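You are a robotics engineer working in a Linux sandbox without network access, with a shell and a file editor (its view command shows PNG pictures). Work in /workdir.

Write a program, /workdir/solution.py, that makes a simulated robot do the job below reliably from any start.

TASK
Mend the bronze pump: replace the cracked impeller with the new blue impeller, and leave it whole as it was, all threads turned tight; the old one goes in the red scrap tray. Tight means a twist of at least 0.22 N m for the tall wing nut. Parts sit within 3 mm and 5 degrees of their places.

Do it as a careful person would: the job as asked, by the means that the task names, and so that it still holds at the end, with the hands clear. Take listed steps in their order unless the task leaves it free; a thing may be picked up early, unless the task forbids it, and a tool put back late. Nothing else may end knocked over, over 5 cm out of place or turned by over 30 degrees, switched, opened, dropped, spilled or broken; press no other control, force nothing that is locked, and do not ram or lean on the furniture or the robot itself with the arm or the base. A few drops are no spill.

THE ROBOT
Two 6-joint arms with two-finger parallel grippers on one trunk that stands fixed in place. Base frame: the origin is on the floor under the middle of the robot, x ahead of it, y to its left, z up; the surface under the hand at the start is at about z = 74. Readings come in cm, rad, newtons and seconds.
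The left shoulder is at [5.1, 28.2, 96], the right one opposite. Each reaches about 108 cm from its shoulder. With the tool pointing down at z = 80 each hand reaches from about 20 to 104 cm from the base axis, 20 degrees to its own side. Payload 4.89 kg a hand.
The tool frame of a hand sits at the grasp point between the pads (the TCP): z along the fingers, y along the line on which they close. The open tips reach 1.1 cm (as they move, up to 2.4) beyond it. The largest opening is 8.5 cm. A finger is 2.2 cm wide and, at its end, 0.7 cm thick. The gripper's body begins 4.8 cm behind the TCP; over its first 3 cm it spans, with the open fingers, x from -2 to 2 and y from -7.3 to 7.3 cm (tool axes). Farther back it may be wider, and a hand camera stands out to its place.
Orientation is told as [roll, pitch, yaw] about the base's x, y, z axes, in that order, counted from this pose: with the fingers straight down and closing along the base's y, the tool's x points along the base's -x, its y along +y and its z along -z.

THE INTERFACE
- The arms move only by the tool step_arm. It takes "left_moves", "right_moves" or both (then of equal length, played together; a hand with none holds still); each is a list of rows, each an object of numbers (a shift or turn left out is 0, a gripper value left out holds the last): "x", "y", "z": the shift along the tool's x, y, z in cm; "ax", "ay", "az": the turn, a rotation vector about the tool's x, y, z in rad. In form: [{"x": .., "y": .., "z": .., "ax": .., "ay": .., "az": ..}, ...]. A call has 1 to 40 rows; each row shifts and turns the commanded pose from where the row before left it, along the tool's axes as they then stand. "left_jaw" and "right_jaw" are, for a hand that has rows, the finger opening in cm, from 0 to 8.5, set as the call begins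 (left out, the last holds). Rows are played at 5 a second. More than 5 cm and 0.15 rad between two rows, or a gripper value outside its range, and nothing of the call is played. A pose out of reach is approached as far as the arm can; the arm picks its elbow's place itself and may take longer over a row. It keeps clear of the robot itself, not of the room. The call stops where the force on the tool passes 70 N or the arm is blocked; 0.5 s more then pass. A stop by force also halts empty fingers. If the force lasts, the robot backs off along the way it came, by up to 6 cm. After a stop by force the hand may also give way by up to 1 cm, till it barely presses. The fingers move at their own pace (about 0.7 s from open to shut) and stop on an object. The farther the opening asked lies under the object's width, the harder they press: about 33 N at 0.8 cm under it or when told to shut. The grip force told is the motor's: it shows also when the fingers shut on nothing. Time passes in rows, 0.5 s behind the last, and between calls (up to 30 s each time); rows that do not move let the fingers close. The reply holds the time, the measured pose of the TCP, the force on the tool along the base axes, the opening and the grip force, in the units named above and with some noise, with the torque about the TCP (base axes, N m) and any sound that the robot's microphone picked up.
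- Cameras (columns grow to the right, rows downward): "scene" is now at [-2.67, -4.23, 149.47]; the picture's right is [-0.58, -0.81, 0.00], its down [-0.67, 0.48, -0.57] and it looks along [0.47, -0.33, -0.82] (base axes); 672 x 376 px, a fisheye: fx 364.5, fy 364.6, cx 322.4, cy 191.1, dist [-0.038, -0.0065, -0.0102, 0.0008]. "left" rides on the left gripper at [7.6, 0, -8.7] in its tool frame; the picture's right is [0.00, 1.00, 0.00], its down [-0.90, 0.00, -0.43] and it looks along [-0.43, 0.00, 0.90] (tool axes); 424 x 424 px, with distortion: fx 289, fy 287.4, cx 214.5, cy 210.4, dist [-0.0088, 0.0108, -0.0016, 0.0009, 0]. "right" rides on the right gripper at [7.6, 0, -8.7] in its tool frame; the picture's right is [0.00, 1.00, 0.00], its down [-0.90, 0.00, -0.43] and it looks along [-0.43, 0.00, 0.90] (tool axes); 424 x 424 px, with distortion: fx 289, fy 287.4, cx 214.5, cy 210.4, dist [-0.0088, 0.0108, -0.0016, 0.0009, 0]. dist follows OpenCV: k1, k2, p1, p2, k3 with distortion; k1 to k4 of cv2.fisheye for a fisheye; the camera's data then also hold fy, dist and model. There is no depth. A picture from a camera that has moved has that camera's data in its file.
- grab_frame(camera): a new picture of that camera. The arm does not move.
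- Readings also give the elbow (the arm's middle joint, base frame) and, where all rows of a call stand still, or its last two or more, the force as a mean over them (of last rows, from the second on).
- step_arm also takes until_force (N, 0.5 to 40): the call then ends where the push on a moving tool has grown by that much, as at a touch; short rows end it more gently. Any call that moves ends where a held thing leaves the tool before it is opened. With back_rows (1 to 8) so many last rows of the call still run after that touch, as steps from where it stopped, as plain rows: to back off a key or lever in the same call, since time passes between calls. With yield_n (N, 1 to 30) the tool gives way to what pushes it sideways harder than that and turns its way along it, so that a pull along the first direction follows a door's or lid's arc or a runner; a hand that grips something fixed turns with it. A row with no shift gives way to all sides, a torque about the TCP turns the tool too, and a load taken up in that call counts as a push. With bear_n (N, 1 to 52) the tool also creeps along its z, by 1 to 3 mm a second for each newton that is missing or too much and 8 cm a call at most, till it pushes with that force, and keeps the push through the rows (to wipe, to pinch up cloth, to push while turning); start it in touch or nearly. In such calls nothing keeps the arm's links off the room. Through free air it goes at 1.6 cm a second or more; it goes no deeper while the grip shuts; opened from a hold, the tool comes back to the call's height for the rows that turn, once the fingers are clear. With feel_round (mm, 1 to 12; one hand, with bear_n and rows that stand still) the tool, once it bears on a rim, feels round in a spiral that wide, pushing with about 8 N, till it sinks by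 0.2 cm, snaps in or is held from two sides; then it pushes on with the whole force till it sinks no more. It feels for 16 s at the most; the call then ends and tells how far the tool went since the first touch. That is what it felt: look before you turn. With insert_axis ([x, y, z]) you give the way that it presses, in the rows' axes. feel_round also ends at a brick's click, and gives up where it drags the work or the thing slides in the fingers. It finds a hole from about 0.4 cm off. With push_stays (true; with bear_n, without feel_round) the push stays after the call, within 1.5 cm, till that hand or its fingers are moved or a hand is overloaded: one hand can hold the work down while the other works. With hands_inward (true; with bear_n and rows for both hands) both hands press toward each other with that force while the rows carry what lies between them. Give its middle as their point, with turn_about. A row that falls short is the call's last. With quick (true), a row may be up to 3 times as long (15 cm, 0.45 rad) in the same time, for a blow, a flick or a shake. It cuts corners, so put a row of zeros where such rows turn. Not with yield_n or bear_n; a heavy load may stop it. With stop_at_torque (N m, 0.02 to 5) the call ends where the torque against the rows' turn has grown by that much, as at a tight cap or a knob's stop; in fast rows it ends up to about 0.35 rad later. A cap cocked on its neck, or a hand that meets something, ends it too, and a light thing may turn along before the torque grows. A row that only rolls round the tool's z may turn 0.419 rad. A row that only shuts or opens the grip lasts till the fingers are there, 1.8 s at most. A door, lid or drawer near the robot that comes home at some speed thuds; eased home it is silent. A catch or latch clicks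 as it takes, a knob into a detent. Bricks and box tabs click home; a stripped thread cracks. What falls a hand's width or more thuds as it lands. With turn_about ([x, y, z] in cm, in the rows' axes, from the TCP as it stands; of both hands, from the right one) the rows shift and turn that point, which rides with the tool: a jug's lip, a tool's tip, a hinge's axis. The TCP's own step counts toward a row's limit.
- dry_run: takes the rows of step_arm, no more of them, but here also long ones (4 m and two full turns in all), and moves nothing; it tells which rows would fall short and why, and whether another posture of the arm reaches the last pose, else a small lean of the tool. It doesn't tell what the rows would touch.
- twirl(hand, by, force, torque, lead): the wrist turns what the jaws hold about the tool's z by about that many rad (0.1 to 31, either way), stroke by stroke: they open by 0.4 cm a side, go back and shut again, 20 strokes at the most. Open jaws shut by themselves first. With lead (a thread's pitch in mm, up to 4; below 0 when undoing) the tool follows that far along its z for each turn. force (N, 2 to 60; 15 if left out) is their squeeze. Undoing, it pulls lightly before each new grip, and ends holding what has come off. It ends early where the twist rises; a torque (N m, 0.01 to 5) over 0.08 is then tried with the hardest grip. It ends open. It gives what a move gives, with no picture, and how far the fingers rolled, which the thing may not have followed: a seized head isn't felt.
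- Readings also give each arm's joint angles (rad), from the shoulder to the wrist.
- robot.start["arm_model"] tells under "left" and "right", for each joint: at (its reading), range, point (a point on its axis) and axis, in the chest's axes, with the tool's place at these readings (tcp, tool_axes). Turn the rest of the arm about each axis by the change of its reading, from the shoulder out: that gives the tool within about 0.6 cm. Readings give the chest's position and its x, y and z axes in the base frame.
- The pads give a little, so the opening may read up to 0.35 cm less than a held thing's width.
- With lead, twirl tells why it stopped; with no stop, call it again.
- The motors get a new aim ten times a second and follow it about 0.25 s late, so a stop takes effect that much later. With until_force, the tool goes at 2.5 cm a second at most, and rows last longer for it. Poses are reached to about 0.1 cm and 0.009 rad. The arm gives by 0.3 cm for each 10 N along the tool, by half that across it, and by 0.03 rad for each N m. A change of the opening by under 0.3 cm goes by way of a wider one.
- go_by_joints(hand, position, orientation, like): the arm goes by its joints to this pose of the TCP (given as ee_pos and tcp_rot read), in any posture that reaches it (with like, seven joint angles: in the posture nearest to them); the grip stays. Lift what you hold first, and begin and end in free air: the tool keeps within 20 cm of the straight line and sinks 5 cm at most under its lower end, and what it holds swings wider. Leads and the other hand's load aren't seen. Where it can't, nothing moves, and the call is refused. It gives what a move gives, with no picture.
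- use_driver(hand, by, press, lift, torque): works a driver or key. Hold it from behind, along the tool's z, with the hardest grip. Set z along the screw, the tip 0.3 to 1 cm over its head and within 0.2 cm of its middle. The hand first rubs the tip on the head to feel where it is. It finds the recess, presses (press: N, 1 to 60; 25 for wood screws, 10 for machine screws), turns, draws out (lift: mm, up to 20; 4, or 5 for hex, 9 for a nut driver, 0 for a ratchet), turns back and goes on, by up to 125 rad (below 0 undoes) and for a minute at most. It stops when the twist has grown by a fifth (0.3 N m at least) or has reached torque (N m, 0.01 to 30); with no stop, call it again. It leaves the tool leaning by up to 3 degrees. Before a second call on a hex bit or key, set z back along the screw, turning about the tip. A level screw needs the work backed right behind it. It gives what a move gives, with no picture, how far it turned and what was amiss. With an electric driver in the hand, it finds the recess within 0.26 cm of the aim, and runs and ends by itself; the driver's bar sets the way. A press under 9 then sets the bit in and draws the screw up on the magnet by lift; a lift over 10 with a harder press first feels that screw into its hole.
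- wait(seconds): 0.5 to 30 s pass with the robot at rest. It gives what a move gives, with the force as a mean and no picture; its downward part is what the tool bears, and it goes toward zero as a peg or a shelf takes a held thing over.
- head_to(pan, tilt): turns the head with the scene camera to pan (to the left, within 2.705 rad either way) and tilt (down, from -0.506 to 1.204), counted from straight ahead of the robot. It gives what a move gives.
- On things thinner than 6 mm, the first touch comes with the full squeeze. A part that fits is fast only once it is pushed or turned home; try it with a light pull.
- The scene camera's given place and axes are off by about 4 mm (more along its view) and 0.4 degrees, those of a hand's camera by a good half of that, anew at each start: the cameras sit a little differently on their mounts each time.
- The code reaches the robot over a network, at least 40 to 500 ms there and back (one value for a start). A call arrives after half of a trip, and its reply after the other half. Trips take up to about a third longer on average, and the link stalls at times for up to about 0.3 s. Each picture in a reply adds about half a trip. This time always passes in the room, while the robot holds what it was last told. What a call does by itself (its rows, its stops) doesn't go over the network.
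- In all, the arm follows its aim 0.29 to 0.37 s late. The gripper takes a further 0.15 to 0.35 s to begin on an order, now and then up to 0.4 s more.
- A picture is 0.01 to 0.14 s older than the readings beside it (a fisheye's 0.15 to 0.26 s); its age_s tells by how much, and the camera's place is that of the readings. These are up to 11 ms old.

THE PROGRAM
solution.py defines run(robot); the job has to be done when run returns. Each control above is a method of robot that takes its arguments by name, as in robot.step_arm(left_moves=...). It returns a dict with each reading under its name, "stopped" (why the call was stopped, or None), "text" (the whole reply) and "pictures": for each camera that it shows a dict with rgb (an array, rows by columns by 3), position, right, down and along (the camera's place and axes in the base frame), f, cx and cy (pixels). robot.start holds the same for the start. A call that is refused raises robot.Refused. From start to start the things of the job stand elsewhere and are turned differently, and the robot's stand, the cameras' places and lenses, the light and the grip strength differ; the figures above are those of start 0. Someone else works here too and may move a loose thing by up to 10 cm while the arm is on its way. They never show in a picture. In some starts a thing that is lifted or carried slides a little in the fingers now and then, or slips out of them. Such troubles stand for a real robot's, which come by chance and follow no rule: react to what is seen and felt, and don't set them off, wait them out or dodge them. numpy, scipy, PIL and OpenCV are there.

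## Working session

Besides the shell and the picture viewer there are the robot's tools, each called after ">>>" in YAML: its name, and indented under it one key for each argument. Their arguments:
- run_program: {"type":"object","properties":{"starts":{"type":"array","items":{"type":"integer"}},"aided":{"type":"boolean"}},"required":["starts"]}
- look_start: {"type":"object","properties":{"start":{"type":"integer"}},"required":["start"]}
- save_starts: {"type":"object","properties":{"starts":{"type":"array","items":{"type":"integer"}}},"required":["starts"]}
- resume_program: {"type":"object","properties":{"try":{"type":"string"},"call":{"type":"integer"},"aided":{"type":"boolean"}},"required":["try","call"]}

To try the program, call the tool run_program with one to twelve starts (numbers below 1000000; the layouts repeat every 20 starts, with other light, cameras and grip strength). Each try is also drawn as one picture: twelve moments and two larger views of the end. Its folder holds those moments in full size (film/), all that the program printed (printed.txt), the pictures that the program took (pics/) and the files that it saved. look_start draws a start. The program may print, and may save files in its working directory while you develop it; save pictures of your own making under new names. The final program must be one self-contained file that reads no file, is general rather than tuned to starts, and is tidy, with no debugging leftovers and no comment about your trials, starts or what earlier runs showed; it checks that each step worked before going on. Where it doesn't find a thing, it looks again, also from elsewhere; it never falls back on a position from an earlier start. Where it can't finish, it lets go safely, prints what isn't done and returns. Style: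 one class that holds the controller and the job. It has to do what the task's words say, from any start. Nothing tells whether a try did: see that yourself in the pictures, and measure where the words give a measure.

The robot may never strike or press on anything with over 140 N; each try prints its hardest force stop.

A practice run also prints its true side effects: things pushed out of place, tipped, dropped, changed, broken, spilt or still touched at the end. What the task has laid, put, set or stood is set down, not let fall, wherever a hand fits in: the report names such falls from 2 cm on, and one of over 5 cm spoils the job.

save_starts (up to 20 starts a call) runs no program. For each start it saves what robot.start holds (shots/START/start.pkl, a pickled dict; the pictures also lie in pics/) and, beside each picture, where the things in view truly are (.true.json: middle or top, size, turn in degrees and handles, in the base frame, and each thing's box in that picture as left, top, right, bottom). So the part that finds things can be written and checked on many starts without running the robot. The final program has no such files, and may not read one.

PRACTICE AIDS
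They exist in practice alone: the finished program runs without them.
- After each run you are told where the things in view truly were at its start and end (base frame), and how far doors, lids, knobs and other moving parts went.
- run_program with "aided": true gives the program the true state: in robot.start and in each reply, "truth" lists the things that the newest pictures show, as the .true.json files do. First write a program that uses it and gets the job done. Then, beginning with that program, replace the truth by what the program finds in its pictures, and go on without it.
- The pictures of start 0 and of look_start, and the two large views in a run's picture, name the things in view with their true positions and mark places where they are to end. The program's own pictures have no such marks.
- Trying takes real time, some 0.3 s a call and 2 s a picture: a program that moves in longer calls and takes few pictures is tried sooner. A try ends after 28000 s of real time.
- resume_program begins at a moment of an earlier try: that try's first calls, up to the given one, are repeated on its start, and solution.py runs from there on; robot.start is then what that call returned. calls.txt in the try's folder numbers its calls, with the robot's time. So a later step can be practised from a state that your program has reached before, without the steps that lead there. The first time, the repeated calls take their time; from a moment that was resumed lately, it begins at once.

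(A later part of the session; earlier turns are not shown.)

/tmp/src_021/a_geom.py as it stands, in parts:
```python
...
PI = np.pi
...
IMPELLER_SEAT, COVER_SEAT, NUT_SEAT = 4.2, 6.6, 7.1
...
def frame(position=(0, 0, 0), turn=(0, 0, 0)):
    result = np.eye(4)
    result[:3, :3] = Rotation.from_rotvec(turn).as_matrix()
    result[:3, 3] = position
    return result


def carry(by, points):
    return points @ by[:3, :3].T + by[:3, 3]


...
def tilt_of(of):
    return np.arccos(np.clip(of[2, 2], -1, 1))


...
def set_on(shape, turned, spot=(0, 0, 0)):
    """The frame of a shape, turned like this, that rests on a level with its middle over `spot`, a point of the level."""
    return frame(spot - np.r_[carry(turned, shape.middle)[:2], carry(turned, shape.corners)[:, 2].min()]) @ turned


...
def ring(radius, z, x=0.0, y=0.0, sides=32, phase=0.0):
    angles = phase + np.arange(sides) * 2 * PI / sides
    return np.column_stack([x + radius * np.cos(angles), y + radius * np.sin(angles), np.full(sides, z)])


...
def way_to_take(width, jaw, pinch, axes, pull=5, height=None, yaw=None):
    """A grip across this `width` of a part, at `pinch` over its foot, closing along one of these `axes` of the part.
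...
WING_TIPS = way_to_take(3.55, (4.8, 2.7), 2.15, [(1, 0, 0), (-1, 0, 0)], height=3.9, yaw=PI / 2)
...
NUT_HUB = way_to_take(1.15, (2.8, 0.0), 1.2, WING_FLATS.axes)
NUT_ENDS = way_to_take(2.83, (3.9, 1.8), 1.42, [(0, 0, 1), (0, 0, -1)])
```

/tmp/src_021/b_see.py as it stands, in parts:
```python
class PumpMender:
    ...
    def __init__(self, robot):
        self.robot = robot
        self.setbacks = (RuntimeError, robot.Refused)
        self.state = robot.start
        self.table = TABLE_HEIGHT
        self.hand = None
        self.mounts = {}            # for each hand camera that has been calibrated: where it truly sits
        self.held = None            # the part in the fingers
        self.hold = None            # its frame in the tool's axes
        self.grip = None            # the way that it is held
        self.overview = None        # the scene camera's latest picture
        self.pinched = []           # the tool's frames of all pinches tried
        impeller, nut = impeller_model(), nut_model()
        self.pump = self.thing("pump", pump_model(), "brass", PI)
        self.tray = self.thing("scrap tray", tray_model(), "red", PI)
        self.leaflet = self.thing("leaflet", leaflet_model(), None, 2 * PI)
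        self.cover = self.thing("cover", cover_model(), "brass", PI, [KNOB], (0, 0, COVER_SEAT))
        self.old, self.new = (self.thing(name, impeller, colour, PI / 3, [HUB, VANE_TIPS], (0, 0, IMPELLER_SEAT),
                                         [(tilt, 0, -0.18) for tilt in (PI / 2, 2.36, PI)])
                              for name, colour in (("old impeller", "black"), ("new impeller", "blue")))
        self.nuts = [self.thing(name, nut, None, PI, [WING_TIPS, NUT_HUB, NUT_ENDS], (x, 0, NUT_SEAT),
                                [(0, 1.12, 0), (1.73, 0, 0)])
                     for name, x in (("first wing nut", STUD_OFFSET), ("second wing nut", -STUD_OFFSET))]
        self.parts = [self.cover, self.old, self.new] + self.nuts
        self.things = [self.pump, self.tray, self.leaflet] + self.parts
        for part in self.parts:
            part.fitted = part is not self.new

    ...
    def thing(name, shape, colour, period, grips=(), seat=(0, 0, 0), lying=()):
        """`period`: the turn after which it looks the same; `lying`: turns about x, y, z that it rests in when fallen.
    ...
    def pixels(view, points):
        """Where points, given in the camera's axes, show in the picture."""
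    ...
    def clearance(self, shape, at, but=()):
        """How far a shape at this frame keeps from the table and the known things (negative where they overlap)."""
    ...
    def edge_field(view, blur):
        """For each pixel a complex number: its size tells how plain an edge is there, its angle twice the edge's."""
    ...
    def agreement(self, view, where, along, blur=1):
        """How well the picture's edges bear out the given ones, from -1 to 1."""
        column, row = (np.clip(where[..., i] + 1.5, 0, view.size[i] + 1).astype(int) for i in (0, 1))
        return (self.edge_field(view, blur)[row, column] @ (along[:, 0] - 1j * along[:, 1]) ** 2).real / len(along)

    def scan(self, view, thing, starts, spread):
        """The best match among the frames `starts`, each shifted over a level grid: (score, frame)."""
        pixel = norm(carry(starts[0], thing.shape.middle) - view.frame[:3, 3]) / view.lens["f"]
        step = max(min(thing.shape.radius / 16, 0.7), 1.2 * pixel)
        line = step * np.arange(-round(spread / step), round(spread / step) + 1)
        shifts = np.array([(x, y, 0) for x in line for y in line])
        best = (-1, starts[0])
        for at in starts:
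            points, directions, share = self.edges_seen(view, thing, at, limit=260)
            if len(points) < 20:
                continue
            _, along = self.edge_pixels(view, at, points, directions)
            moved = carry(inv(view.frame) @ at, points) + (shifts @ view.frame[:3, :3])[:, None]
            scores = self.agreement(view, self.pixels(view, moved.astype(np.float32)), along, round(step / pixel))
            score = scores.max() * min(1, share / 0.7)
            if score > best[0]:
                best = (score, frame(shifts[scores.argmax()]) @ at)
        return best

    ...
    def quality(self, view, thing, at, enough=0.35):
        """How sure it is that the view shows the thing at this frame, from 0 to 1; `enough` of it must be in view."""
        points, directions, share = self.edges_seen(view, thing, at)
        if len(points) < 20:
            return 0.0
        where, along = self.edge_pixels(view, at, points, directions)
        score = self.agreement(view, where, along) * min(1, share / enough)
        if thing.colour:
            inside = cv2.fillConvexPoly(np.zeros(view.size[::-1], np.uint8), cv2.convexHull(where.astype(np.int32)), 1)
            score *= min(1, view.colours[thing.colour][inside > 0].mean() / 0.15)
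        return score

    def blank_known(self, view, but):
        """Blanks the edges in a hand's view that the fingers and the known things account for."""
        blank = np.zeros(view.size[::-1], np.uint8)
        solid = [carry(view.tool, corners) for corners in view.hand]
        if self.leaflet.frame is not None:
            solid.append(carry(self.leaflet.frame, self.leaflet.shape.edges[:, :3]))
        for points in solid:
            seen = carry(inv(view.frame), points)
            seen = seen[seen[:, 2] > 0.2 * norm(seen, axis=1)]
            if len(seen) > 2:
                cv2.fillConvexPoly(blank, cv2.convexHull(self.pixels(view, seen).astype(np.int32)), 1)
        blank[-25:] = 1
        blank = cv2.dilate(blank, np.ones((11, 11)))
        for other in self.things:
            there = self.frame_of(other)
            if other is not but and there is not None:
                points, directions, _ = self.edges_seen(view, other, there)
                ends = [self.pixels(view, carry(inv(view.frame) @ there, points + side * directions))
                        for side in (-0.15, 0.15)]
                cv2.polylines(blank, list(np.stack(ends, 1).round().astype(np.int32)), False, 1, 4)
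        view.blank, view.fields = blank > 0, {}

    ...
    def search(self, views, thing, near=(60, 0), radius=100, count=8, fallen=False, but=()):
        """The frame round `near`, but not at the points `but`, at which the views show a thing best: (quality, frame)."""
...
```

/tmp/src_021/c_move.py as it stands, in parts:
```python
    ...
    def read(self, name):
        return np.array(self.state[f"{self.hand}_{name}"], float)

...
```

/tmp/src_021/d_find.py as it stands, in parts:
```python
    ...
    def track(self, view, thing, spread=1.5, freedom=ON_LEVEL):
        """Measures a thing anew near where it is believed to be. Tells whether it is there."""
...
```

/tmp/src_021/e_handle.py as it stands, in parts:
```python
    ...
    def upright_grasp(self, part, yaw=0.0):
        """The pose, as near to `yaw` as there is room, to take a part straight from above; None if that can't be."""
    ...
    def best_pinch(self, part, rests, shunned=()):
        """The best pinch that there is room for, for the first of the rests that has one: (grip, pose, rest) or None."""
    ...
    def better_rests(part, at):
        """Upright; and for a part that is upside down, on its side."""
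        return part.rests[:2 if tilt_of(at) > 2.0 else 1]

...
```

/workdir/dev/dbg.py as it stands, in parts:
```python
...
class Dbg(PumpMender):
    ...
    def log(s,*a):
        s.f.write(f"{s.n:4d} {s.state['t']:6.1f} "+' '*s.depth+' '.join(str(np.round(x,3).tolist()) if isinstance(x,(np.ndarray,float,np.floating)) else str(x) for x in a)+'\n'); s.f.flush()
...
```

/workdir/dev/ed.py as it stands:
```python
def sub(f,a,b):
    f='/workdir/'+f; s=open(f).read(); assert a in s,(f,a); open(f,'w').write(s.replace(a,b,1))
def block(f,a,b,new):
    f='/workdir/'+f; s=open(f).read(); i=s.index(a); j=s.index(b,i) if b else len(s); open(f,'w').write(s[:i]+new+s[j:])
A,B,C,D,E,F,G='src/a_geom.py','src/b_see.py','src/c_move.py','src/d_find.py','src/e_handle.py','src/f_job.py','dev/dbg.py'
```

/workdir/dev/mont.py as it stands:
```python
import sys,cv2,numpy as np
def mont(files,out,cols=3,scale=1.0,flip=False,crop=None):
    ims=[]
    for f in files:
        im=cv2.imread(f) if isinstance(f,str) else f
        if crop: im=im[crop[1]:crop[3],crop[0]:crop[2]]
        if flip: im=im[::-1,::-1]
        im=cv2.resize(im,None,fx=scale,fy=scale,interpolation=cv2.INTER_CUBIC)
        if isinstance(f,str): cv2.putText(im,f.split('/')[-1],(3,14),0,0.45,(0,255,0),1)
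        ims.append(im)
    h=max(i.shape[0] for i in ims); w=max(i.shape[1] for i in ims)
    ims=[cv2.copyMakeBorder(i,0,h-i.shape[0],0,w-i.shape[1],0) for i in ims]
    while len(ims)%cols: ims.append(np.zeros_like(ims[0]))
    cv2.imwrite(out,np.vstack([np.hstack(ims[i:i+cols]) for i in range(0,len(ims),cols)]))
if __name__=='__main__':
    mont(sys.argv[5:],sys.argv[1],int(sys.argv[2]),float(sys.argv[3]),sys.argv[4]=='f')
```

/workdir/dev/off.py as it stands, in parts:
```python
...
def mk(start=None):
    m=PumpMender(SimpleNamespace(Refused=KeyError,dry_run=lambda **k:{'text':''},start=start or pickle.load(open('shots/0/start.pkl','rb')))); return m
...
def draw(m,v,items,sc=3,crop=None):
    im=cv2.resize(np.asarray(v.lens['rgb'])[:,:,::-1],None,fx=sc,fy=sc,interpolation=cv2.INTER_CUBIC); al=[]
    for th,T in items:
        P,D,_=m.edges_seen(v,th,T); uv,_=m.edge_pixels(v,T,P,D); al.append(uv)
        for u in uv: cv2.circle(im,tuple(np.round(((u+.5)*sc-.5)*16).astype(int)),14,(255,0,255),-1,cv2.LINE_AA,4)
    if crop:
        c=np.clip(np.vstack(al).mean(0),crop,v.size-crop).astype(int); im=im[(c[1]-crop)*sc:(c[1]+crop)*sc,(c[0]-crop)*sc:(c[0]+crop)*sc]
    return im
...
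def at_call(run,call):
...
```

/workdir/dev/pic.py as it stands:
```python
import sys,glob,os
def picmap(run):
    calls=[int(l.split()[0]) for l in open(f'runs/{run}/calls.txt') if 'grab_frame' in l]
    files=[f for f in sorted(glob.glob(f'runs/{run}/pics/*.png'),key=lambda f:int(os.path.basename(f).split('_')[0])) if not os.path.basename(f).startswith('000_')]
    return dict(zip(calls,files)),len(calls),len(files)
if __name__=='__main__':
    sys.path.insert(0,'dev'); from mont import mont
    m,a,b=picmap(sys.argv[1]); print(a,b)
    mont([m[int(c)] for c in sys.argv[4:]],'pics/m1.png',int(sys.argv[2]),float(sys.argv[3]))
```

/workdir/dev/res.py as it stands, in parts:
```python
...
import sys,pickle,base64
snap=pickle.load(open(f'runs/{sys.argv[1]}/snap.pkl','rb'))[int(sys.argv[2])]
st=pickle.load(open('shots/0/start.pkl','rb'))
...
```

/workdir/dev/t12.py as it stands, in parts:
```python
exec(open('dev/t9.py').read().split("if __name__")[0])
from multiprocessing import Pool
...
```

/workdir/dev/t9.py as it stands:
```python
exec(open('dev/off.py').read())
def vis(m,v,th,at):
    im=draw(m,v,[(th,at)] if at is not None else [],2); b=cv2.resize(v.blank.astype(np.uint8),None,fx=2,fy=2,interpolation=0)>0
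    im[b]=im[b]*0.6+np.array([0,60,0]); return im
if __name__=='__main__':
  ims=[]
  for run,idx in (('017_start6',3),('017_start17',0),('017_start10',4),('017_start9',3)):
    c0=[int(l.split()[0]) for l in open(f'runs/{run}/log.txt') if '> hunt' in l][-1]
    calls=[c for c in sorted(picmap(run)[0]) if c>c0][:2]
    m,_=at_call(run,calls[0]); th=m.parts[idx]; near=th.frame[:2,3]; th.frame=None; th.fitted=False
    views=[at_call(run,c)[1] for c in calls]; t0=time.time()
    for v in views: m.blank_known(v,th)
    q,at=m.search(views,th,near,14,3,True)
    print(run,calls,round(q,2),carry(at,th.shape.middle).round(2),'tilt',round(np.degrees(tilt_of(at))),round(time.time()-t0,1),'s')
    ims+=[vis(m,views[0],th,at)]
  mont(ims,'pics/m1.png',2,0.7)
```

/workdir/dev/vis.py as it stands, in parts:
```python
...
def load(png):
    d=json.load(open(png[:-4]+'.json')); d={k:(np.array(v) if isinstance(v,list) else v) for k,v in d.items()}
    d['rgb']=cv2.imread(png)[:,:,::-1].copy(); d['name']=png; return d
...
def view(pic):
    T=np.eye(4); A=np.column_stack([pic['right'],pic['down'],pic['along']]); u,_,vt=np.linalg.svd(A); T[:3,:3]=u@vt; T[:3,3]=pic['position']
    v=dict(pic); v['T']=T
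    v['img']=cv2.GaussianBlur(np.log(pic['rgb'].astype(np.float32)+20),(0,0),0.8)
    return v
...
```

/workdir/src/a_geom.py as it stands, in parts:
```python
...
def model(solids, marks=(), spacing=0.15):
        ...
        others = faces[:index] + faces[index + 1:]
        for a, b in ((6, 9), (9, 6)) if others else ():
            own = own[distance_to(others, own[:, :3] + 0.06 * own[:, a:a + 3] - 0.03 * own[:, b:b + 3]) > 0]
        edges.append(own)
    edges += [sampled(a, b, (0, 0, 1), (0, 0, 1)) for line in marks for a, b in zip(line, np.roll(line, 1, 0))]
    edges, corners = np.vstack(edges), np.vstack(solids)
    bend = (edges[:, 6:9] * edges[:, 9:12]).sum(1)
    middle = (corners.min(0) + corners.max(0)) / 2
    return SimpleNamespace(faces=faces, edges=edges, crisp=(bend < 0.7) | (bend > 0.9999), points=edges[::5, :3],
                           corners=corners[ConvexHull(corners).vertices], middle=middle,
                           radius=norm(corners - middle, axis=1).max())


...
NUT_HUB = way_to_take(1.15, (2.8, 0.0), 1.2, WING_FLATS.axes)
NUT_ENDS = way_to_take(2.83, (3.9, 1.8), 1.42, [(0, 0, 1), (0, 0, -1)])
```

View /workdir/pics/m1.png

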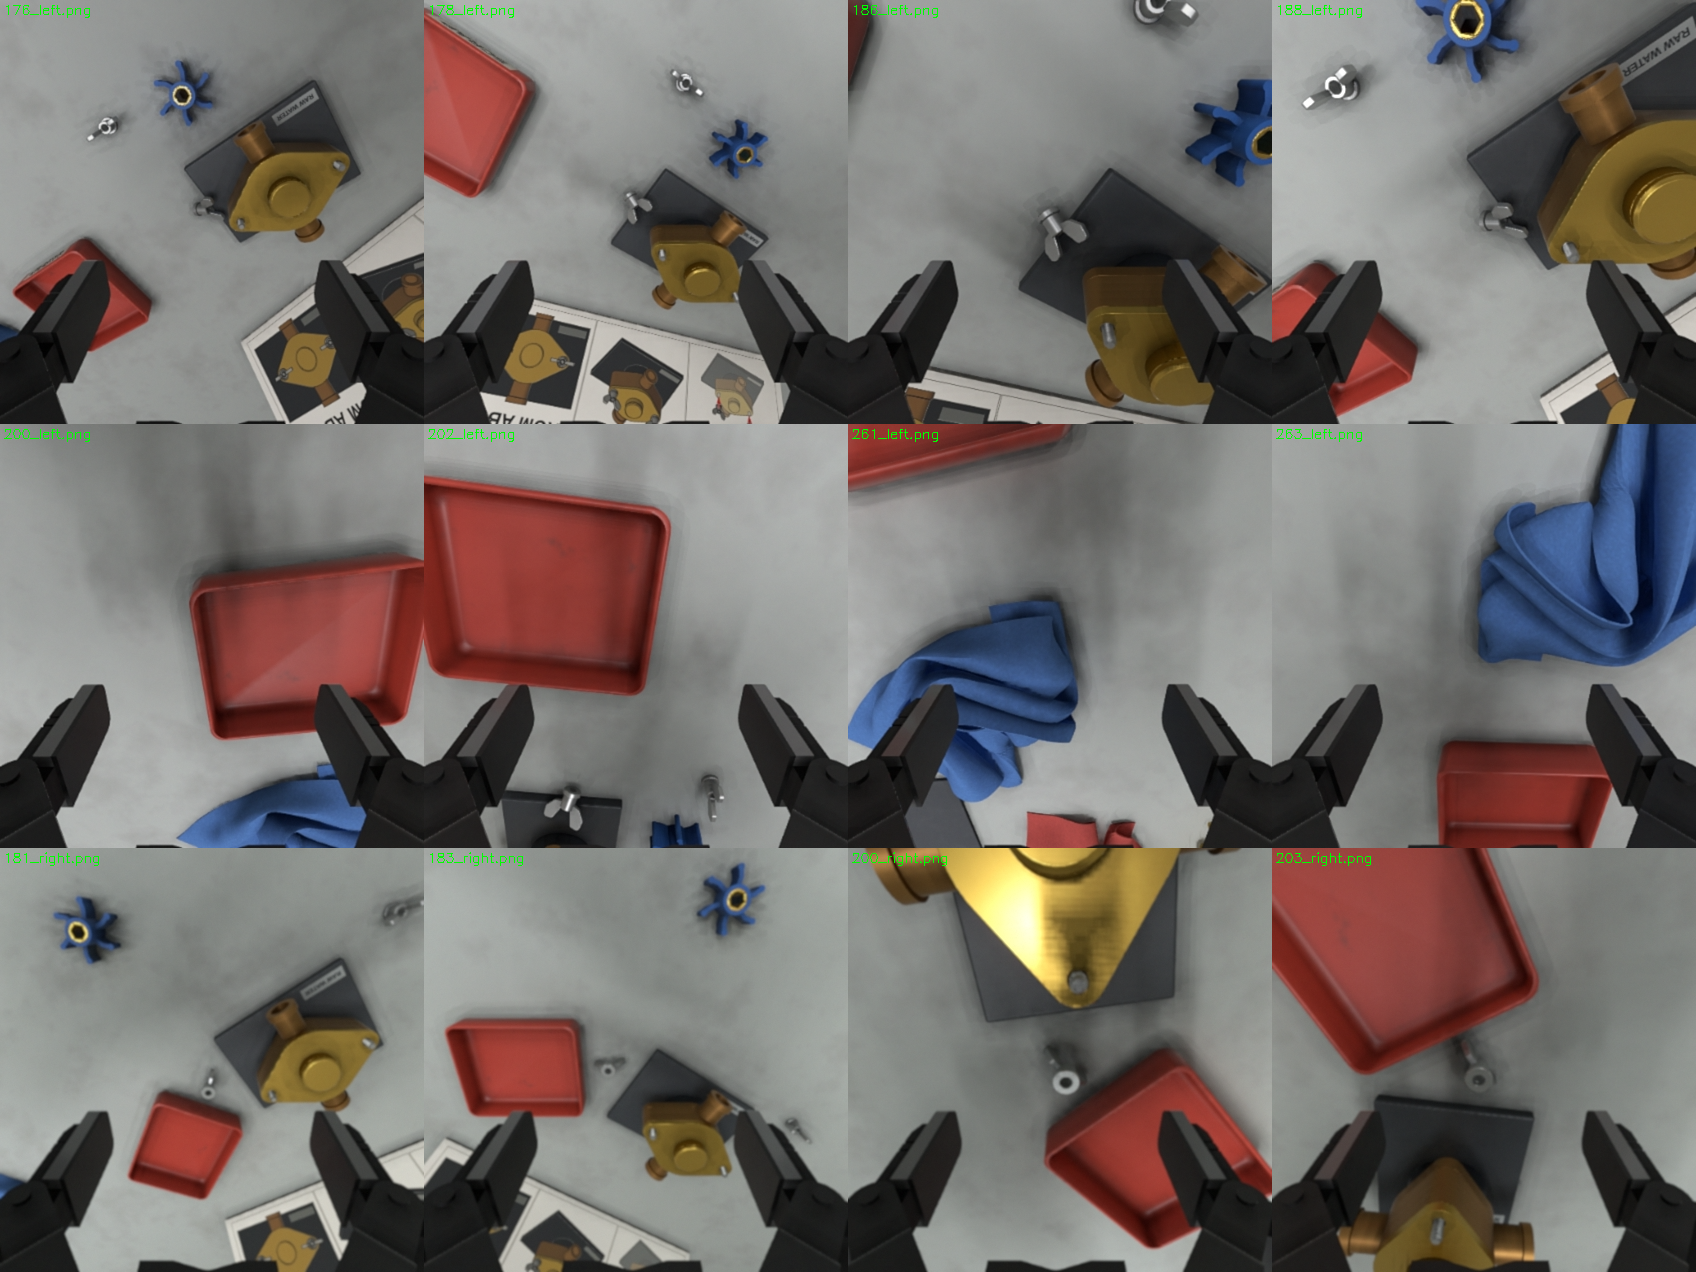

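```bash
cd /workdir && cat > dev/t13.py <<'E'
# benchmark of the search for fallen nuts: t13.py [pos|neg|all] [far|close]
exec(open('dev/t9.py').read().split("if __name__")[0])
from multiprocessing import Pool
def jobs():
    out=[]
    for r in sorted(glob.glob('runs/02[0-9]_start*')):
        run=r[5:]; L=open(r+'/log.txt').read().split('\n'); pm=sorted(picmap(run)[0]); hunts=[]
        for l in L:
            if '> hunt' in l: hunts.append([])
            elif ' search ' in l and 'nut' in l and 'true' in l and hunts:
                c=int(l.split()[0]); name=re.search(r'search (\w+ wing nut)',l).group(1)
                hunts[-1].append((c,name,float(l.split(name)[1].split()[0]),json.loads(re.search(r'true (\[.*?\])',l).group(1)),float(re.search(r'tilt [\d.]+/([\d.]+)',l).group(1))))
        for h in hunts:
            if not h: continue
            snap=pickle.load(open(r+'/snap.pkl','rb')); s=snap[max(k for k in snap if k<=h[0][0])]
            o=s['things'][7 if h[0][1].startswith('first') else 6]; op=(s['things'][0][0]@o[1] if o[2] else o[0])[:3,3]
            tr=[(t,ti) for c,n,q,t,ti in h if norm(np.array(t)[:2]-op[:2])>2]
            if not tr: continue
            seen=set()
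            for c,n,q,t,ti in h:
                if c in seen: continue
                seen.add(c); i=pm.index(c); out.append((run,pm[i-1:i+1],n,q,tr[-1][0],tr[-1][1]))
    return out
def prep(a):
    run,calls,name,q0,truth,tilt=a
    m,_=at_call(run,calls[0]); th=[t for t in m.parts if t.name==name][0]; th.frame=None; th.fitted=False
    views=[at_call(run,c)[1] for c in calls]
    P=[(v.frame[:3,3],v.frame[:3,2]) for v in views]
    d=np.mean([(p[2]-76)/-u[2] for p,u in P]); near=np.mean([p+u*(p[2]-76)/-u[2] for p,u in P],0)
    return m,th,views,near,d>25
def one(a):
    run,calls,name,q0,truth,tilt=a
    m,th,views,near,far=prep(a); t0=time.process_time()
    for v in views:
        for o in (m.tray,m.new):
            if not o.fitted: m.track(v,o)
        m.blank_known(v,th)
    q,at=m.search(views,th,near,18,4,True) if far else m.search(views,th,near,1+th.shape.radius/2,2,True)
    if at is None: return f'{run} {calls[1]} none'
    e=norm(carry(at,th.shape.middle)-truth); x=''
    if far and e>1.5 and norm((near-truth)[:2])<15:
        q2,a2=m.search(views,th,near,18,4,True,[carry(at,th.shape.middle)])
        if a2 is not None: x=f' 2nd {q2:.2f} err {norm(carry(a2,th.shape.middle)-truth):.1f}'
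    return f"{run[2:].replace('start','')} {calls[1]} {'far' if far else 'close'} old {q0:.2f} new {q:.2f} err {e:.1f} tilt {np.degrees(tilt_of(at)):.0f}/{tilt:.0f}{x} cpu {time.process_time()-t0:.0f}"
if __name__=='__main__':
    J=[]; seen=set()
    for a in jobs():
        m,th,views,near,far=prep(a); pos=norm((near-a[4])[:2])<(10 if far else 2.5)
        key=(a[0],far,pos,tuple(np.round(np.array(a[4] if pos else near)[:2]/4)))
        if key in seen or (sys.argv[1]=='pos')!=pos or (sys.argv[2]=='far')!=far or (not pos and a[3]<0.24): continue
        seen.add(key); J.append(a)
    print(len(J))
    with Pool(2) as p:
        for s in p.imap(one,J): print(s,flush=True)
E
python3 - <<'E'
exec(open('/workdir/dev/ed.py').read())
sub(A,"return SimpleNamespace(faces=faces, edges=edges,","return SimpleNamespace(solids=solids, faces=faces, edges=edges,")
sub(A,"NUT_ENDS =","NUT_FLANGE = way_to_take(1.55, (2.9, 0.0), 0.16, ring(1, 0, sides=8))\nNUT_ENDS =")
sub(B,"[WING_TIPS, NUT_HUB, NUT_ENDS], (x, 0, NUT_SEAT),\n                                [(0, 1.12, 0), (1.73, 0, 0)])","[WING_TIPS, NUT_HUB, NUT_FLANGE, NUT_ENDS], (x, 0, NUT_SEAT),\n                                [(tilt, 0, 0) for tilt in (1.73, 1.0, 1.35, 2.15, PI)] + [(0, 1.12, 0)])")
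block(B,"        if thing.colour:\n            inside","    def blank_known",'''        inside = self.silhouette(view, [carry(at, solid) for solid in thing.shape.solids]) > 0
        if thing.colour:
            return score * min(1, view.colours[thing.colour][inside].mean() / 0.15)
        painted = np.any([view.colours[colour][inside] for colour in ("red", "blue", "brass")], axis=0)
        return score * np.interp(painted.mean(), (0.3, 0.7), (1, 0))

    def silhouette(self, view, solids):
        """A picture that is 1 where the view shows these convex solids."""
        covered = np.zeros(view.size[::-1], np.uint8)
        for corners in solids:
            seen = carry(inv(view.frame), corners)
            seen = seen[seen[:, 2] > 0.2 * norm(seen, axis=1)]
            if len(seen) > 2:
                cv2.fillConvexPoly(covered, cv2.convexHull(self.pixels(view, seen).round().astype(np.int32)), 1)
        return covered

''')
block(B,"        blank = np.zeros(view.size[::-1], np.uint8)\n        solid =","        blank[-25:]",'''        solids = [carry(view.tool, corners) for corners in view.hand]
        if self.leaflet.frame is not None:
            solids.append(carry(self.leaflet.frame, self.leaflet.shape.edges[:, :3]))
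        blank = self.silhouette(view, solids)
''')
E
time python3 dev/t13.py pos close
```

```text
24
0_14 66 close old 0.50 new 0.50 err 0.1 tilt 0/0 cpu 44
0_17 70 close old 0.46 new 0.46 err 0.1 tilt 0/0 cpu 42
0_17 149 close old 0.47 new 0.47 err 0.1 tilt 0/0 cpu 41
0_17 318 close old 0.46 new 0.46 err 0.1 tilt 99/99 cpu 39
0_3 67 close old 0.44 new 0.44 err 0.2 tilt 0/0 cpu 43
0_3 318 close old 0.48 new 0.48 err 0.2 tilt 99/99 cpu 40
0_3 391 close old 0.41 new 0.41 err 0.2 tilt 64/64 cpu 36
0_5 66 close old 0.52 new 0.52 err 0.2 tilt 99/99 cpu 38
0_5 265 close old 0.46 new 0.46 err 0.1 tilt 99/99 cpu 40
0_6 67 close old 0.55 new 0.55 err 0.1 tilt 99/99 cpu 41
0_6 270 close old 0.60 new 0.60 err 0.1 tilt 99/99 cpu 42
0_6 299 close old 0.55 new 0.55 err 0.1 tilt 99/99 cpu 39
1_12 70 close old 0.45 new 0.45 err 0.1 tilt 87/87 cpu 44
1_14 67 close old 0.48 new 0.49 err 0.1 tilt 0/0 cpu 45
Still running in the background as job /tmp/bash_jobs.1000/3f28ec2d0314 (pid 5792).
```

```bash
cd /workdir && tail -12 /tmp/bash_jobs.1000/3f28ec2d0314/stdout; cat > dev/t14.py <<'E'
exec(open('dev/t13.py').read().split("if __name__")[0])
import cProfile,pstats
a=[j for j in jobs() if j[0]=='021_start14' and j[1][1]==151][0]
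cProfile.run('print(one(a))','/tmp/p'); pstats.Stats('/tmp/p').sort_stats('cumtime').print_stats(14)
E
OMP_NUM_THREADS=1 python3 dev/t14.py | cut -c1-130
```

```text
1_12 70 close old 0.45 new 0.45 err 0.1 tilt 87/87 cpu 44
1_14 67 close old 0.48 new 0.49 err 0.1 tilt 0/0 cpu 45
1_14 151 close old 0.17 new 0.39 err 0.1 tilt 58/58 cpu 44
1_3 68 close old 0.39 new 0.39 err 0.1 tilt 85/86 cpu 44
1_5 66 close old 0.62 new 0.62 err 0.2 tilt 99/99 cpu 38
1_5 116 close old 0.40 new 0.40 err 0.1 tilt 0/0 cpu 38
1_5 184 close old 0.20 new 0.55 err 0.2 tilt 180/180 cpu 42
1_6 67 close old 0.65 new 0.65 err 0.1 tilt 99/99 cpu 39
1_6 122 close old 0.59 new 0.59 err 0.1 tilt 99/99 cpu 38
1_6 142 close old 0.48 new 0.48 err 0.1 tilt 0/0 cpu 38
1_9 71 close old 0.37 new 0.37 err 0.1 tilt 0/0 cpu 40
1_9 164 close old 0.22 new 0.46 err 0.1 tilt 180/180 cpu 40Traceback (most recent call last):
  File "/workdir/dev/t14.py", line 1, in <module>
    exec(open('dev/t13.py').read().split("if __name__")[0])
    ~~~~^^^^^^^^^^^^^^^^^^^^^^^^^^^^^^^^^^^^^^^^^^^^^^^^^^^
  File "<string>", line 2
    exec(open('dev/t9.py').read().split("
                                        ^
SyntaxError: unterminated string literal (detected at line 2)
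```

```bash
cd /workdir && sed -i '1s/.*/exec(open("dev\/t13.py").read().rsplit("if __name__",1)[0])/' dev/t14.py; OMP_NUM_THREADS=1 python3 dev/t14.py | cut -c1-130
```

```text
1_14 151 close old 0.17 new 0.39 err 0.1 tilt 58/58 cpu 21
Wed Dec 23 02:11:04 2026    /tmp/p

         4682124 function calls (4679371 primitive calls) in 22.871 seconds

   Ordered by: cumulative time
   List reduced from 494 to 14 due to restriction <14>

   ncalls  tottime  percall  cumtime  percall filename:lineno(function)
        1    0.000    0.000   22.871   22.871 {built-in method builtins.exec}
        1    0.001    0.001   22.871   22.871 <string>:1(<module>)
        1    0.000    0.000   22.870   22.870 <string>:31(one)
        1    0.011    0.011   20.702   20.702 sol:598(search)
       32    2.973    0.093   16.366    0.511 sol:441(scan)
     1560    0.750    0.000    7.178    0.005 sol:385(edges_seen)
       38    0.007    0.000    4.206    0.111 sol:482(refine)
    17387    3.457    0.000    4.098    0.000 sol:348(pixels)
     4762    2.250    0.000    3.935    0.001 sol:132(hidden_by)
     1242    1.956    0.002    3.333    0.003 sol:436(agreement)
```

```bash
cd /workdir && export OMP_NUM_THREADS=1 OPENBLAS_NUM_THREADS=1; (python3 dev/t13.py neg close; python3 dev/t13.py pos far) > /tmp/o1.txt 2>&1; cat /tmp/o1.txt
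```

```text
Still running in the background as job /tmp/bash_jobs.1000/5eb0aa976152 (pid 5880).
```

```bash
cd /workdir; cat /tmp/o1.txt; ls /tmp/bash_jobs.1000/5eb0aa976152/; pgrep -af t13
```

```text
16
1_14 159 close old 0.24 new 0.26 err 19.3 tilt 0/58 cpu 15
1_14 163 close old 0.37 new 0.03 err 15.8 tilt 77/58 cpu 16
1_14 178 close old 0.24 new 0.12 err 34.1 tilt 180/58 cpu 16
1_14 217 close old 0.32 new 0.31 err 35.5 tilt 0/58 cpu 15
1_14 246 close old 0.28 new 0.14 err 57.9 tilt 123/58 cpu 13
1_14 258 close old 0.27 new 0.30 err 58.6 tilt 0/58 cpu 14
1_14 298 close old 0.25 new 0.16 err 59.1 tilt 123/58 cpu 14
1_5 180 close old 0.24 new 0.24 err 10.4 tilt 64/180 cpu 16
1_5 192 close old 0.25 new 0.24 err 27.2 tilt 180/180 cpu 14
1_5 196 close old 0.26 new 0.26 err 14.4 tilt 0/180 cpu 18
1_5 232 close old 0.28 new 0.27 err 8.8 tilt 99/180 cpu 22
1_5 256 close old 0.24 new 0.23 err 14.6 tilt 0/180 cpu 18
1_9 151 close old 0.26 new 0.03 err 16.5 tilt 77/180 cpu 17
1_9 155 close old 0.25 new 0.05 err 8.9 tilt 0/180 cpu 16
1_9 192 close old 0.29 new 0.29 err 14.6 tilt 99/180 cpu 23
1_9 344 close old 0.26 new 0.16 err 21.5 tilt 64/180 cpu 19
24
0_12 62 far old 0.30 new 0.30 err 6.5 tilt 64/0 2nd 0.23 err 0.4 cpu 58
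0_14 62 far old 0.33 new 0.33 err 0.1 tilt 0/0 cpu 33
0_17 66 far old 0.34 new 0.34 err 0.1 tilt 0/0 cpu 30
0_17 145 far old 0.33 new 0.32 err 0.3 tilt 0/0 cpu 24
0_17 314 far old 0.36 new 0.36 err 0.1 tilt 99/99 cpu 32
0_3 63 far old 0.32 new 0.32 err 0.3 tilt 0/0 cpu 33
0_3 314 far old 0.46 new 0.48 err 0.4 tilt 123/99 cpu 26
0_5 62 far old 0.32 new 0.31 err 0.2 tilt 99/99 cpu 27
0_5 261 far old 0.47 new 0.47 err 0.1 tilt 99/99 cpu 30
0_6 63 far old 0.49 new 0.49 err 0.1 tilt 99/99 cpu 29
0_6 266 far old 0.45 new 0.45 err 0.1 tilt 99/99 cpu 33
0_6 295 far old 0.35 new 0.35 err 0.1 tilt 99/99 cpu 31
1_12 62 far old 0.29 new 0.30 err 7.0 tilt 64/87 2nd 0.27 err 0.6 cpu 71
1_14 63 far old 0.36 new 0.35 err 0.1 tilt 0/0 cpu 32
1_14 143 far old 0.27 new 0.28 err 0.0 tilt 60/58 cpu 33
1_3 64 far old 0.31 new 0.30 err 0.4 tilt 99/86 cpu 39
1_5 62 far old 0.53 new 0.53 err 0.2 tilt 99/99 cpu 36
1_5 112 far old 0.25 new 0.28 err 11.6 tilt 57/0 2nd 0.24 err 0.1 cpu 61
1_5 176 far old 0.30 new 0.57 err 0.2 tilt 180/180 cpu 33
1_6 63 far old 0.44 new 0.44 err 0.2 tilt 99/99 cpu 32
pid
stderr
stdout
waiter
```

```bash
cd /workdir && cat > dev/t15.py <<'E'
exec(open("dev/t13.py").read().rsplit("if __name__",1)[0])
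W=[('021_start14',159),('021_start14',217),('021_start14',258),('021_start5',196),('021_start5',232),('021_start9',192)]
def two(a):
    m,th,views,near,far=prep(a)
    for v in views:
        for o in (m.tray,m.new):
            if not o.fitted: m.track(v,o)
        m.blank_known(v,th)
    q,at=m.search(views,th,near,1+th.shape.radius/2,2,True); ims=[]
    for v in views:
        im=draw(m,v,[(th,at)],2,70); cv2.putText(im,f'{m.quality(v,th,at,0.8):.2f}',(5,20),0,0.7,(0,255,0),2); ims.append(im)
    return ims
J=[j for j in jobs() if (j[0],j[1][1]) in W]
with Pool(2) as p: mont(sum(p.map(two,J),[]),'pics/m1.png',4,1.0)
E
OMP_NUM_THREADS=1 OPENBLAS_NUM_THREADS=1 python3 dev/t15.py; tail -4 /tmp/o1.txt
```

```text
1_6 118 far old 0.53 new 0.53 err 0.1 tilt 99/99 cpu 37
1_6 138 far old 0.34 new 0.34 err 0.1 tilt 0/0 cpu 36
1_9 63 far old 0.33 new 0.31 err 0.3 tilt 0/0 cpu 40
1_9 147 far old 0.22 new 0.42 err 0.1 tilt 180/180 cpu 31
```

View /workdir/pics/m1.png

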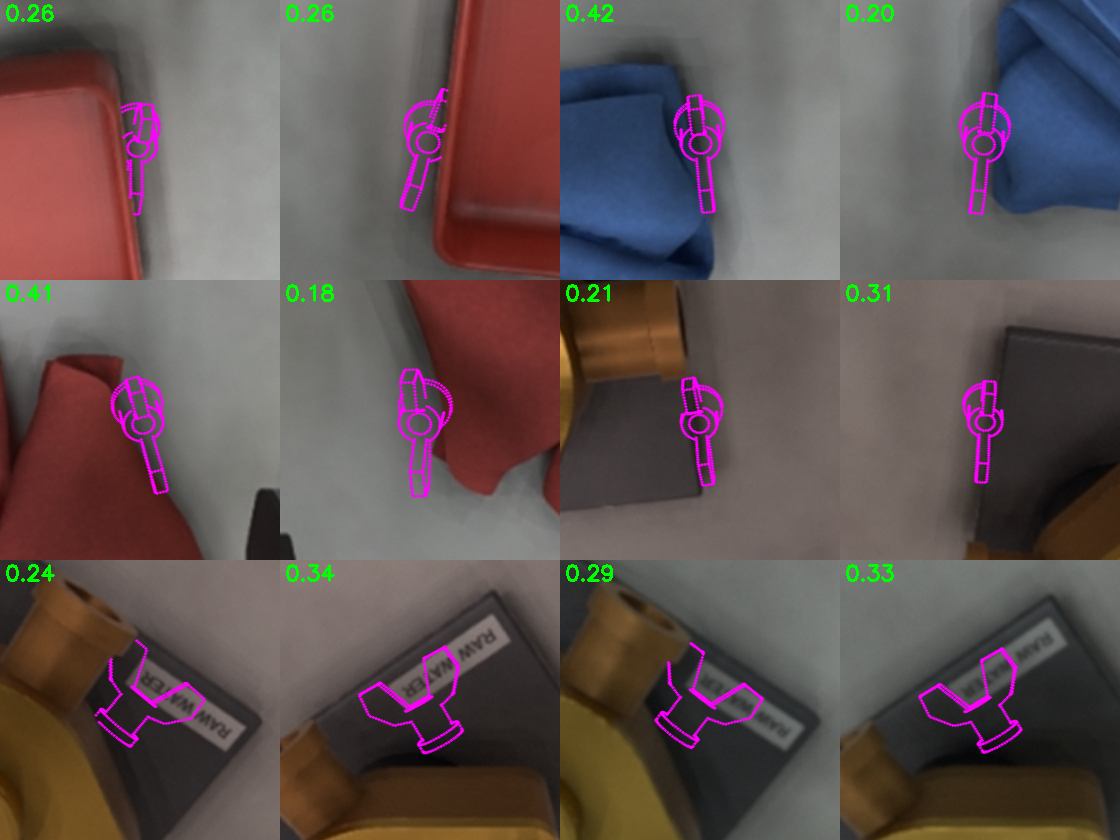

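```bash
cd /workdir && python3 - <<'E'
exec(open('/workdir/dev/ed.py').read())
block(B,'''        """How well the picture's edges bear''',"    def scan(",'''        """How well the picture's edges bear out the given ones, from -1 to 1. Edges that all run one way count for nothing."""
        column, row = (np.clip(where[..., i] + 1.5, 0, view.size[i] + 1).astype(int) for i in (0, 1))
        pattern = (along[:, 0] - 1j * along[:, 1]) ** 2
        pattern -= pattern.mean()
        return (self.edge_field(view, blur)[row, column] @ pattern).real / max(norm(pattern) ** 2, 0.6 * len(pattern))

''')
E
export OMP_NUM_THREADS=1 OPENBLAS_NUM_THREADS=1; (python3 dev/t13.py neg close; python3 dev/t13.py pos close) > /tmp/o1.txt 2>&1; cat /tmp/o1.txt | cut -d' ' -f1,2,4-11
```

```text
Still running in the background as job /tmp/bash_jobs.1000/9d2c043f0e6c (pid 6059).
```

```bash
cd /workdir && cat /tmp/o1.txt | cut -d' ' -f1,2,4-11; cat > dev/t10.py <<'E'
exec(open('dev/off.py').read())
from multiprocessing import Pool
m=mk(); m.hand='right'; m.pose=lambda:np.array([60,0,90,0,0,0.]); m.opening=lambda:5
m.pump.frame=frame((66.7,4,74),(0,0,-PI/2)); m.tray.frame=frame((67.7,-23.5,74),(0,0,-PI/2)); m.leaflet.frame=frame((90,4,74))
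from collections import Counter
def place(part,rest,rng,R):
    while True:
        xy=rng.uniform(-R,R,2); turned=frame(turn=(0,0,rng.uniform(-PI,PI)))@rest
        at=set_on(part.shape,turned,np.r_[xy+[66.7,4],74.001]); onp=0
        if m.clearance(part.shape,at,[part])<-0.01:
            at=frame((0,0,0.8))@at; onp=1
            if m.clearance(part.shape,at,[part])<-0.01 or not(abs(xy[0])<5.5 and abs(xy[1])<7.5): continue
        return at,xy,onp
def trial(a):
    pi,ri,n,R=a; part=m.parts[pi]; rest=part.rests[ri]; rng=np.random.default_rng(ri)
    C=Counter(); T=[]; bad=[]; part.fitted=False
    while sum(C.values())<n:
        at,xy,onp=place(part,rest,rng,R); part.frame=at; t0=time.time()
        if m.upright_grasp(part) is not None: k='std'
        else:
            try: g,p,r=m.best_pinch(part,m.better_rests(part,at)+[at]); k=f'{g.width}->{tilt_of(r):.1f}'
            except TypeError: k='none'; bad.append(xy.round(1).tolist())
        C[k+(' plate' if onp else '')]+=1; T.append(time.time()-t0)
    part.frame=None; part.fitted=True; return part.name,round(float(tilt_of(rest)),2),dict(sorted(C.items())),'cpu',round(max(T),1),bad
if __name__=='__main__':
  with Pool(2) as p:
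    for r in p.imap(trial,[(3,i,50,10) for i in (0,1,5,6)]): print(*r,flush=True)
E
OMP_NUM_THREADS=1 OPENBLAS_NUM_THREADS=1 timeout 560 python3 dev/t10.py
```

```text
16
1_14 159 old 0.24 new 0.11 err 15.0 tilt 180/58
1_14 163 old 0.37 new 0.07 err 15.2 tilt 64/58
1_14 178 old 0.24 new 0.09 err 34.1 tilt 180/58
1_14 217 old 0.32 new 0.15 err 32.4 tilt 99/58
1_14 246 old 0.28 new 0.14 err 57.9 tilt 123/58
1_14 258 old 0.27 new 0.14 err 55.2 tilt 57/58
1_14 298 old 0.25 new 0.17 err 60.9 tilt 0/58
1_5 180 old 0.24 new 0.21 err 10.3 tilt 57/180
1_5 192 old 0.25 new 0.13 err 24.8 tilt 64/180
1_5 196 old 0.26 new 0.11 err 14.0 tilt 77/180
1_5 232 old 0.28 new 0.22 err 7.5 tilt 77/180
1_5 256 old 0.24 new 0.08 err 13.1 tilt 99/180
1_9 151 old 0.26 new 0.06 err 17.5 tilt 99/180
1_9 155 old 0.25 new 0.05 err 11.2 tilt 0/180
1_9 192 old 0.29 new 0.23 err 13.8 tilt 77/180
1_9 344 old 0.26 new 0.11 err 21.8 tilt 64/180
24
0_14 66 old 0.50 new 0.50 err 0.1 tilt 0/0
0_17 70 old 0.46 new 0.45 err 0.1 tilt 0/0
0_17 149 old 0.47 new 0.45 err 0.1 tilt 0/0
0_17 318 old 0.46 new 0.46 err 0.1 tilt 99/99
0_3 67 old 0.44 new 0.42 err 0.2 tilt 0/0
0_3 318 old 0.48 new 0.48 err 0.2 tilt 99/99
0_3 391 old 0.41 new 0.40 err 0.2 tilt 64/64
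0_5 66 old 0.52 new 0.51 err 0.2 tilt 99/99
0_5 265 old 0.46 new 0.46 err 0.1 tilt 99/99
0_6 67 old 0.55 new 0.55 err 0.1 tilt 99/99
0_6 270 old 0.60 new 0.60 err 0.1 tilt 99/99
0_6 299 old 0.55 new 0.55 err 0.1 tilt 99/99
1_12 70 old 0.45 new 0.45 err 0.1 tilt 87/87
1_14 67 old 0.48 new 0.46 err 0.1 tilt 0/0
1_14 151 old 0.17 new 0.39 err 0.1 tilt 58/58
1_3 68 old 0.39 new 0.39 err 0.1 tilt 85/86
1_5 66 old 0.62 new 0.62 err 0.2 tilt 99/99
1_5 116 old 0.40 new 0.39 err 0.1 tilt 0/0
1_5 184 old 0.20 new 0.57 err 0.2 tilt 180/180
1_6 67 old 0.65 new 0.65 err 0.1 tilt 99/99
1_6 122 old 0.59 new 0.59 err 0.1 tilt 99/99
1_6 142 old 0.48 new 0.46 err 0.1 tilt 0/0
1_9 71 old 0.37 new 0.35 err 0.1 tilt 0/0
1_9 164 old 0.22 new 0.43 err 0.1 tilt 180/180
first wing nut 0.0 {'1.15->0.0': 9, '1.15->0.0 plate': 2, '3.55->0.0': 1, '3.55->0.0 plate': 3, 'none plate': 5, 'std': 29, 'std plate': 1} cpu 4.8 [[2.7, -4.6], [3.8, -2.2], [4.4, 0.5], [5.2, 0.3], [3.1, -4.5]]
first wing nut 1.73 {'1.55->1.7': 4, '1.55->1.7 plate': 9, '2.83->1.7': 4, '2.83->1.7 plate': 7, '3.55->0.0': 7, '3.55->0.0 plate': 3, '3.55->1.7': 10, '3.55->1.7 plate': 1, 'none': 2, 'none plate': 3} cpu 1.0 [[0.2, 9.0], [1.9, -4.8], [-3.7, -3.7], [5.2, 1.9], [7.2, 4.6]]
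first wing nut 3.14 {'1.15->3.1 plate': 1, '1.55->1.7': 28, '1.55->1.7 plate': 4, '1.55->3.1': 8, '1.55->3.1 plate': 5, '3.55->3.1': 3, 'none plate': 1} cpu 4.8 [[-4.5, -0.2]]
first wing nut 1.12 {'1.15->0.0': 19, '1.15->0.0 plate': 5, '1.15->1.1': 4, '1.55->1.1': 5, '1.55->1.1 plate': 3, '2.83->1.1': 2, '2.83->1.1 plate': 8, 'none': 2, 'none plate': 2} cpu 2.3 [[3.5, -3.4], [7.0, -1.4], [7.4, 2.6], [3.7, 1.5]]
```

```bash
cd /workdir && python3 - <<'E'
import glob,re,json,numpy as np
for r in sorted(glob.glob('runs/017_*')+glob.glob('runs/019_*')+glob.glob('runs/02*')):
    L=open(r+'/log.txt').read().split('\n'); b=None
    for l in L:
        if 'hold before' in l: b=l
        if 'hold after' in l and 'err' in l and 'err' in b:
            f=lambda s:(np.array(json.loads(re.search(r'err (\[.*?\])',s).group(1))),float(re.search(r'yaw (\S+)',s).group(1)),re.search(r'tilt (\S+)',s).group(1))
            e0,e1=f(b),f(l); t=[float(x) for x in e0[2].split('/')]
            if np.linalg.norm(e0[0])>0.42 or np.linalg.norm(e1[0])>0.36 or abs(t[0]-t[1])>4 or 'True' in l:
                print(r[5:],l.split()[0],b.split('before ')[1].split(' err')[0],*e0,'->',*e1,'True' in l)
E
```

```text
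017_start8 157 cover [ 0.12 -0.03  0.37] 3.4 0.2/1 -> [ 0.13 -0.03  0.03] 0.2 0.5/1 True
017_start9 179 first wing nut [-0.08  0.31 -0.67] -5.2 0.2/4 -> [-0.13  0.63 -0.67] -9.1 0.2/4 True
017_start9 181 first wing nut [-0.16  0.62 -0.67] -8.5 0.2/4 -> [-0.12  0.64 -0.67] -4.9 0.2/4 False
017_start9 188 first wing nut [-0.14  0.63 -0.67] -5.3 0.2/4 -> [-0.13  0.6  -0.67] -5.0 0.2/4 False
017_start9 195 first wing nut [-0.02  0.57 -0.65] -4.4 0.3/4 -> [-0.04  0.64 -0.65] -4.4 0.3/4 False
017_start9 202 first wing nut [ 0.65  0.1  -0.64] -5.0 0.3/4 -> [ 0.46  0.14 -0.64] -5.3 0.3/4 False
017_start9 207 first wing nut [ 0.43  0.15 -0.6 ] -4.8 0.3/4 -> [ 0.42  0.16 -0.6 ] -4.9 0.3/4 False
020_start14 77 first wing nut [ 0.02  0.02 -0.11] 1.1 0.1/0 -> [-0.16  0.04  0.21] 0.4 10.6/0 True
020_start3 227 new impeller [ 0.04  0.03 -0.43] -1.2 89.9/90 -> [0.09 0.18 0.01] 0.2 89.9/90 True
020_start6 78 first wing nut [-0.04 -0.   -0.14] 10.5 0.2/4 -> [ 0.02  0.05 -0.17] 1.2 4.9/4 True
021_start5 96 first wing nut [-0.06 -0.03  0.31] -7.8 0.4/0 -> [ 0.02  0.29 -1.16] -6.1 5.9/0 True
021_start5 103 first wing nut [ 0.11  0.42 -1.1 ] -5.9 0.2/6 -> [ 0.09  0.44 -1.1 ] -5.2 0.2/6 False
021_start9 93 first wing nut [0.14 0.01 0.04] 0.1 0.1/0 -> [ 0.22  0.11 -0.2 ] -0.0 2.4/0 True
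```

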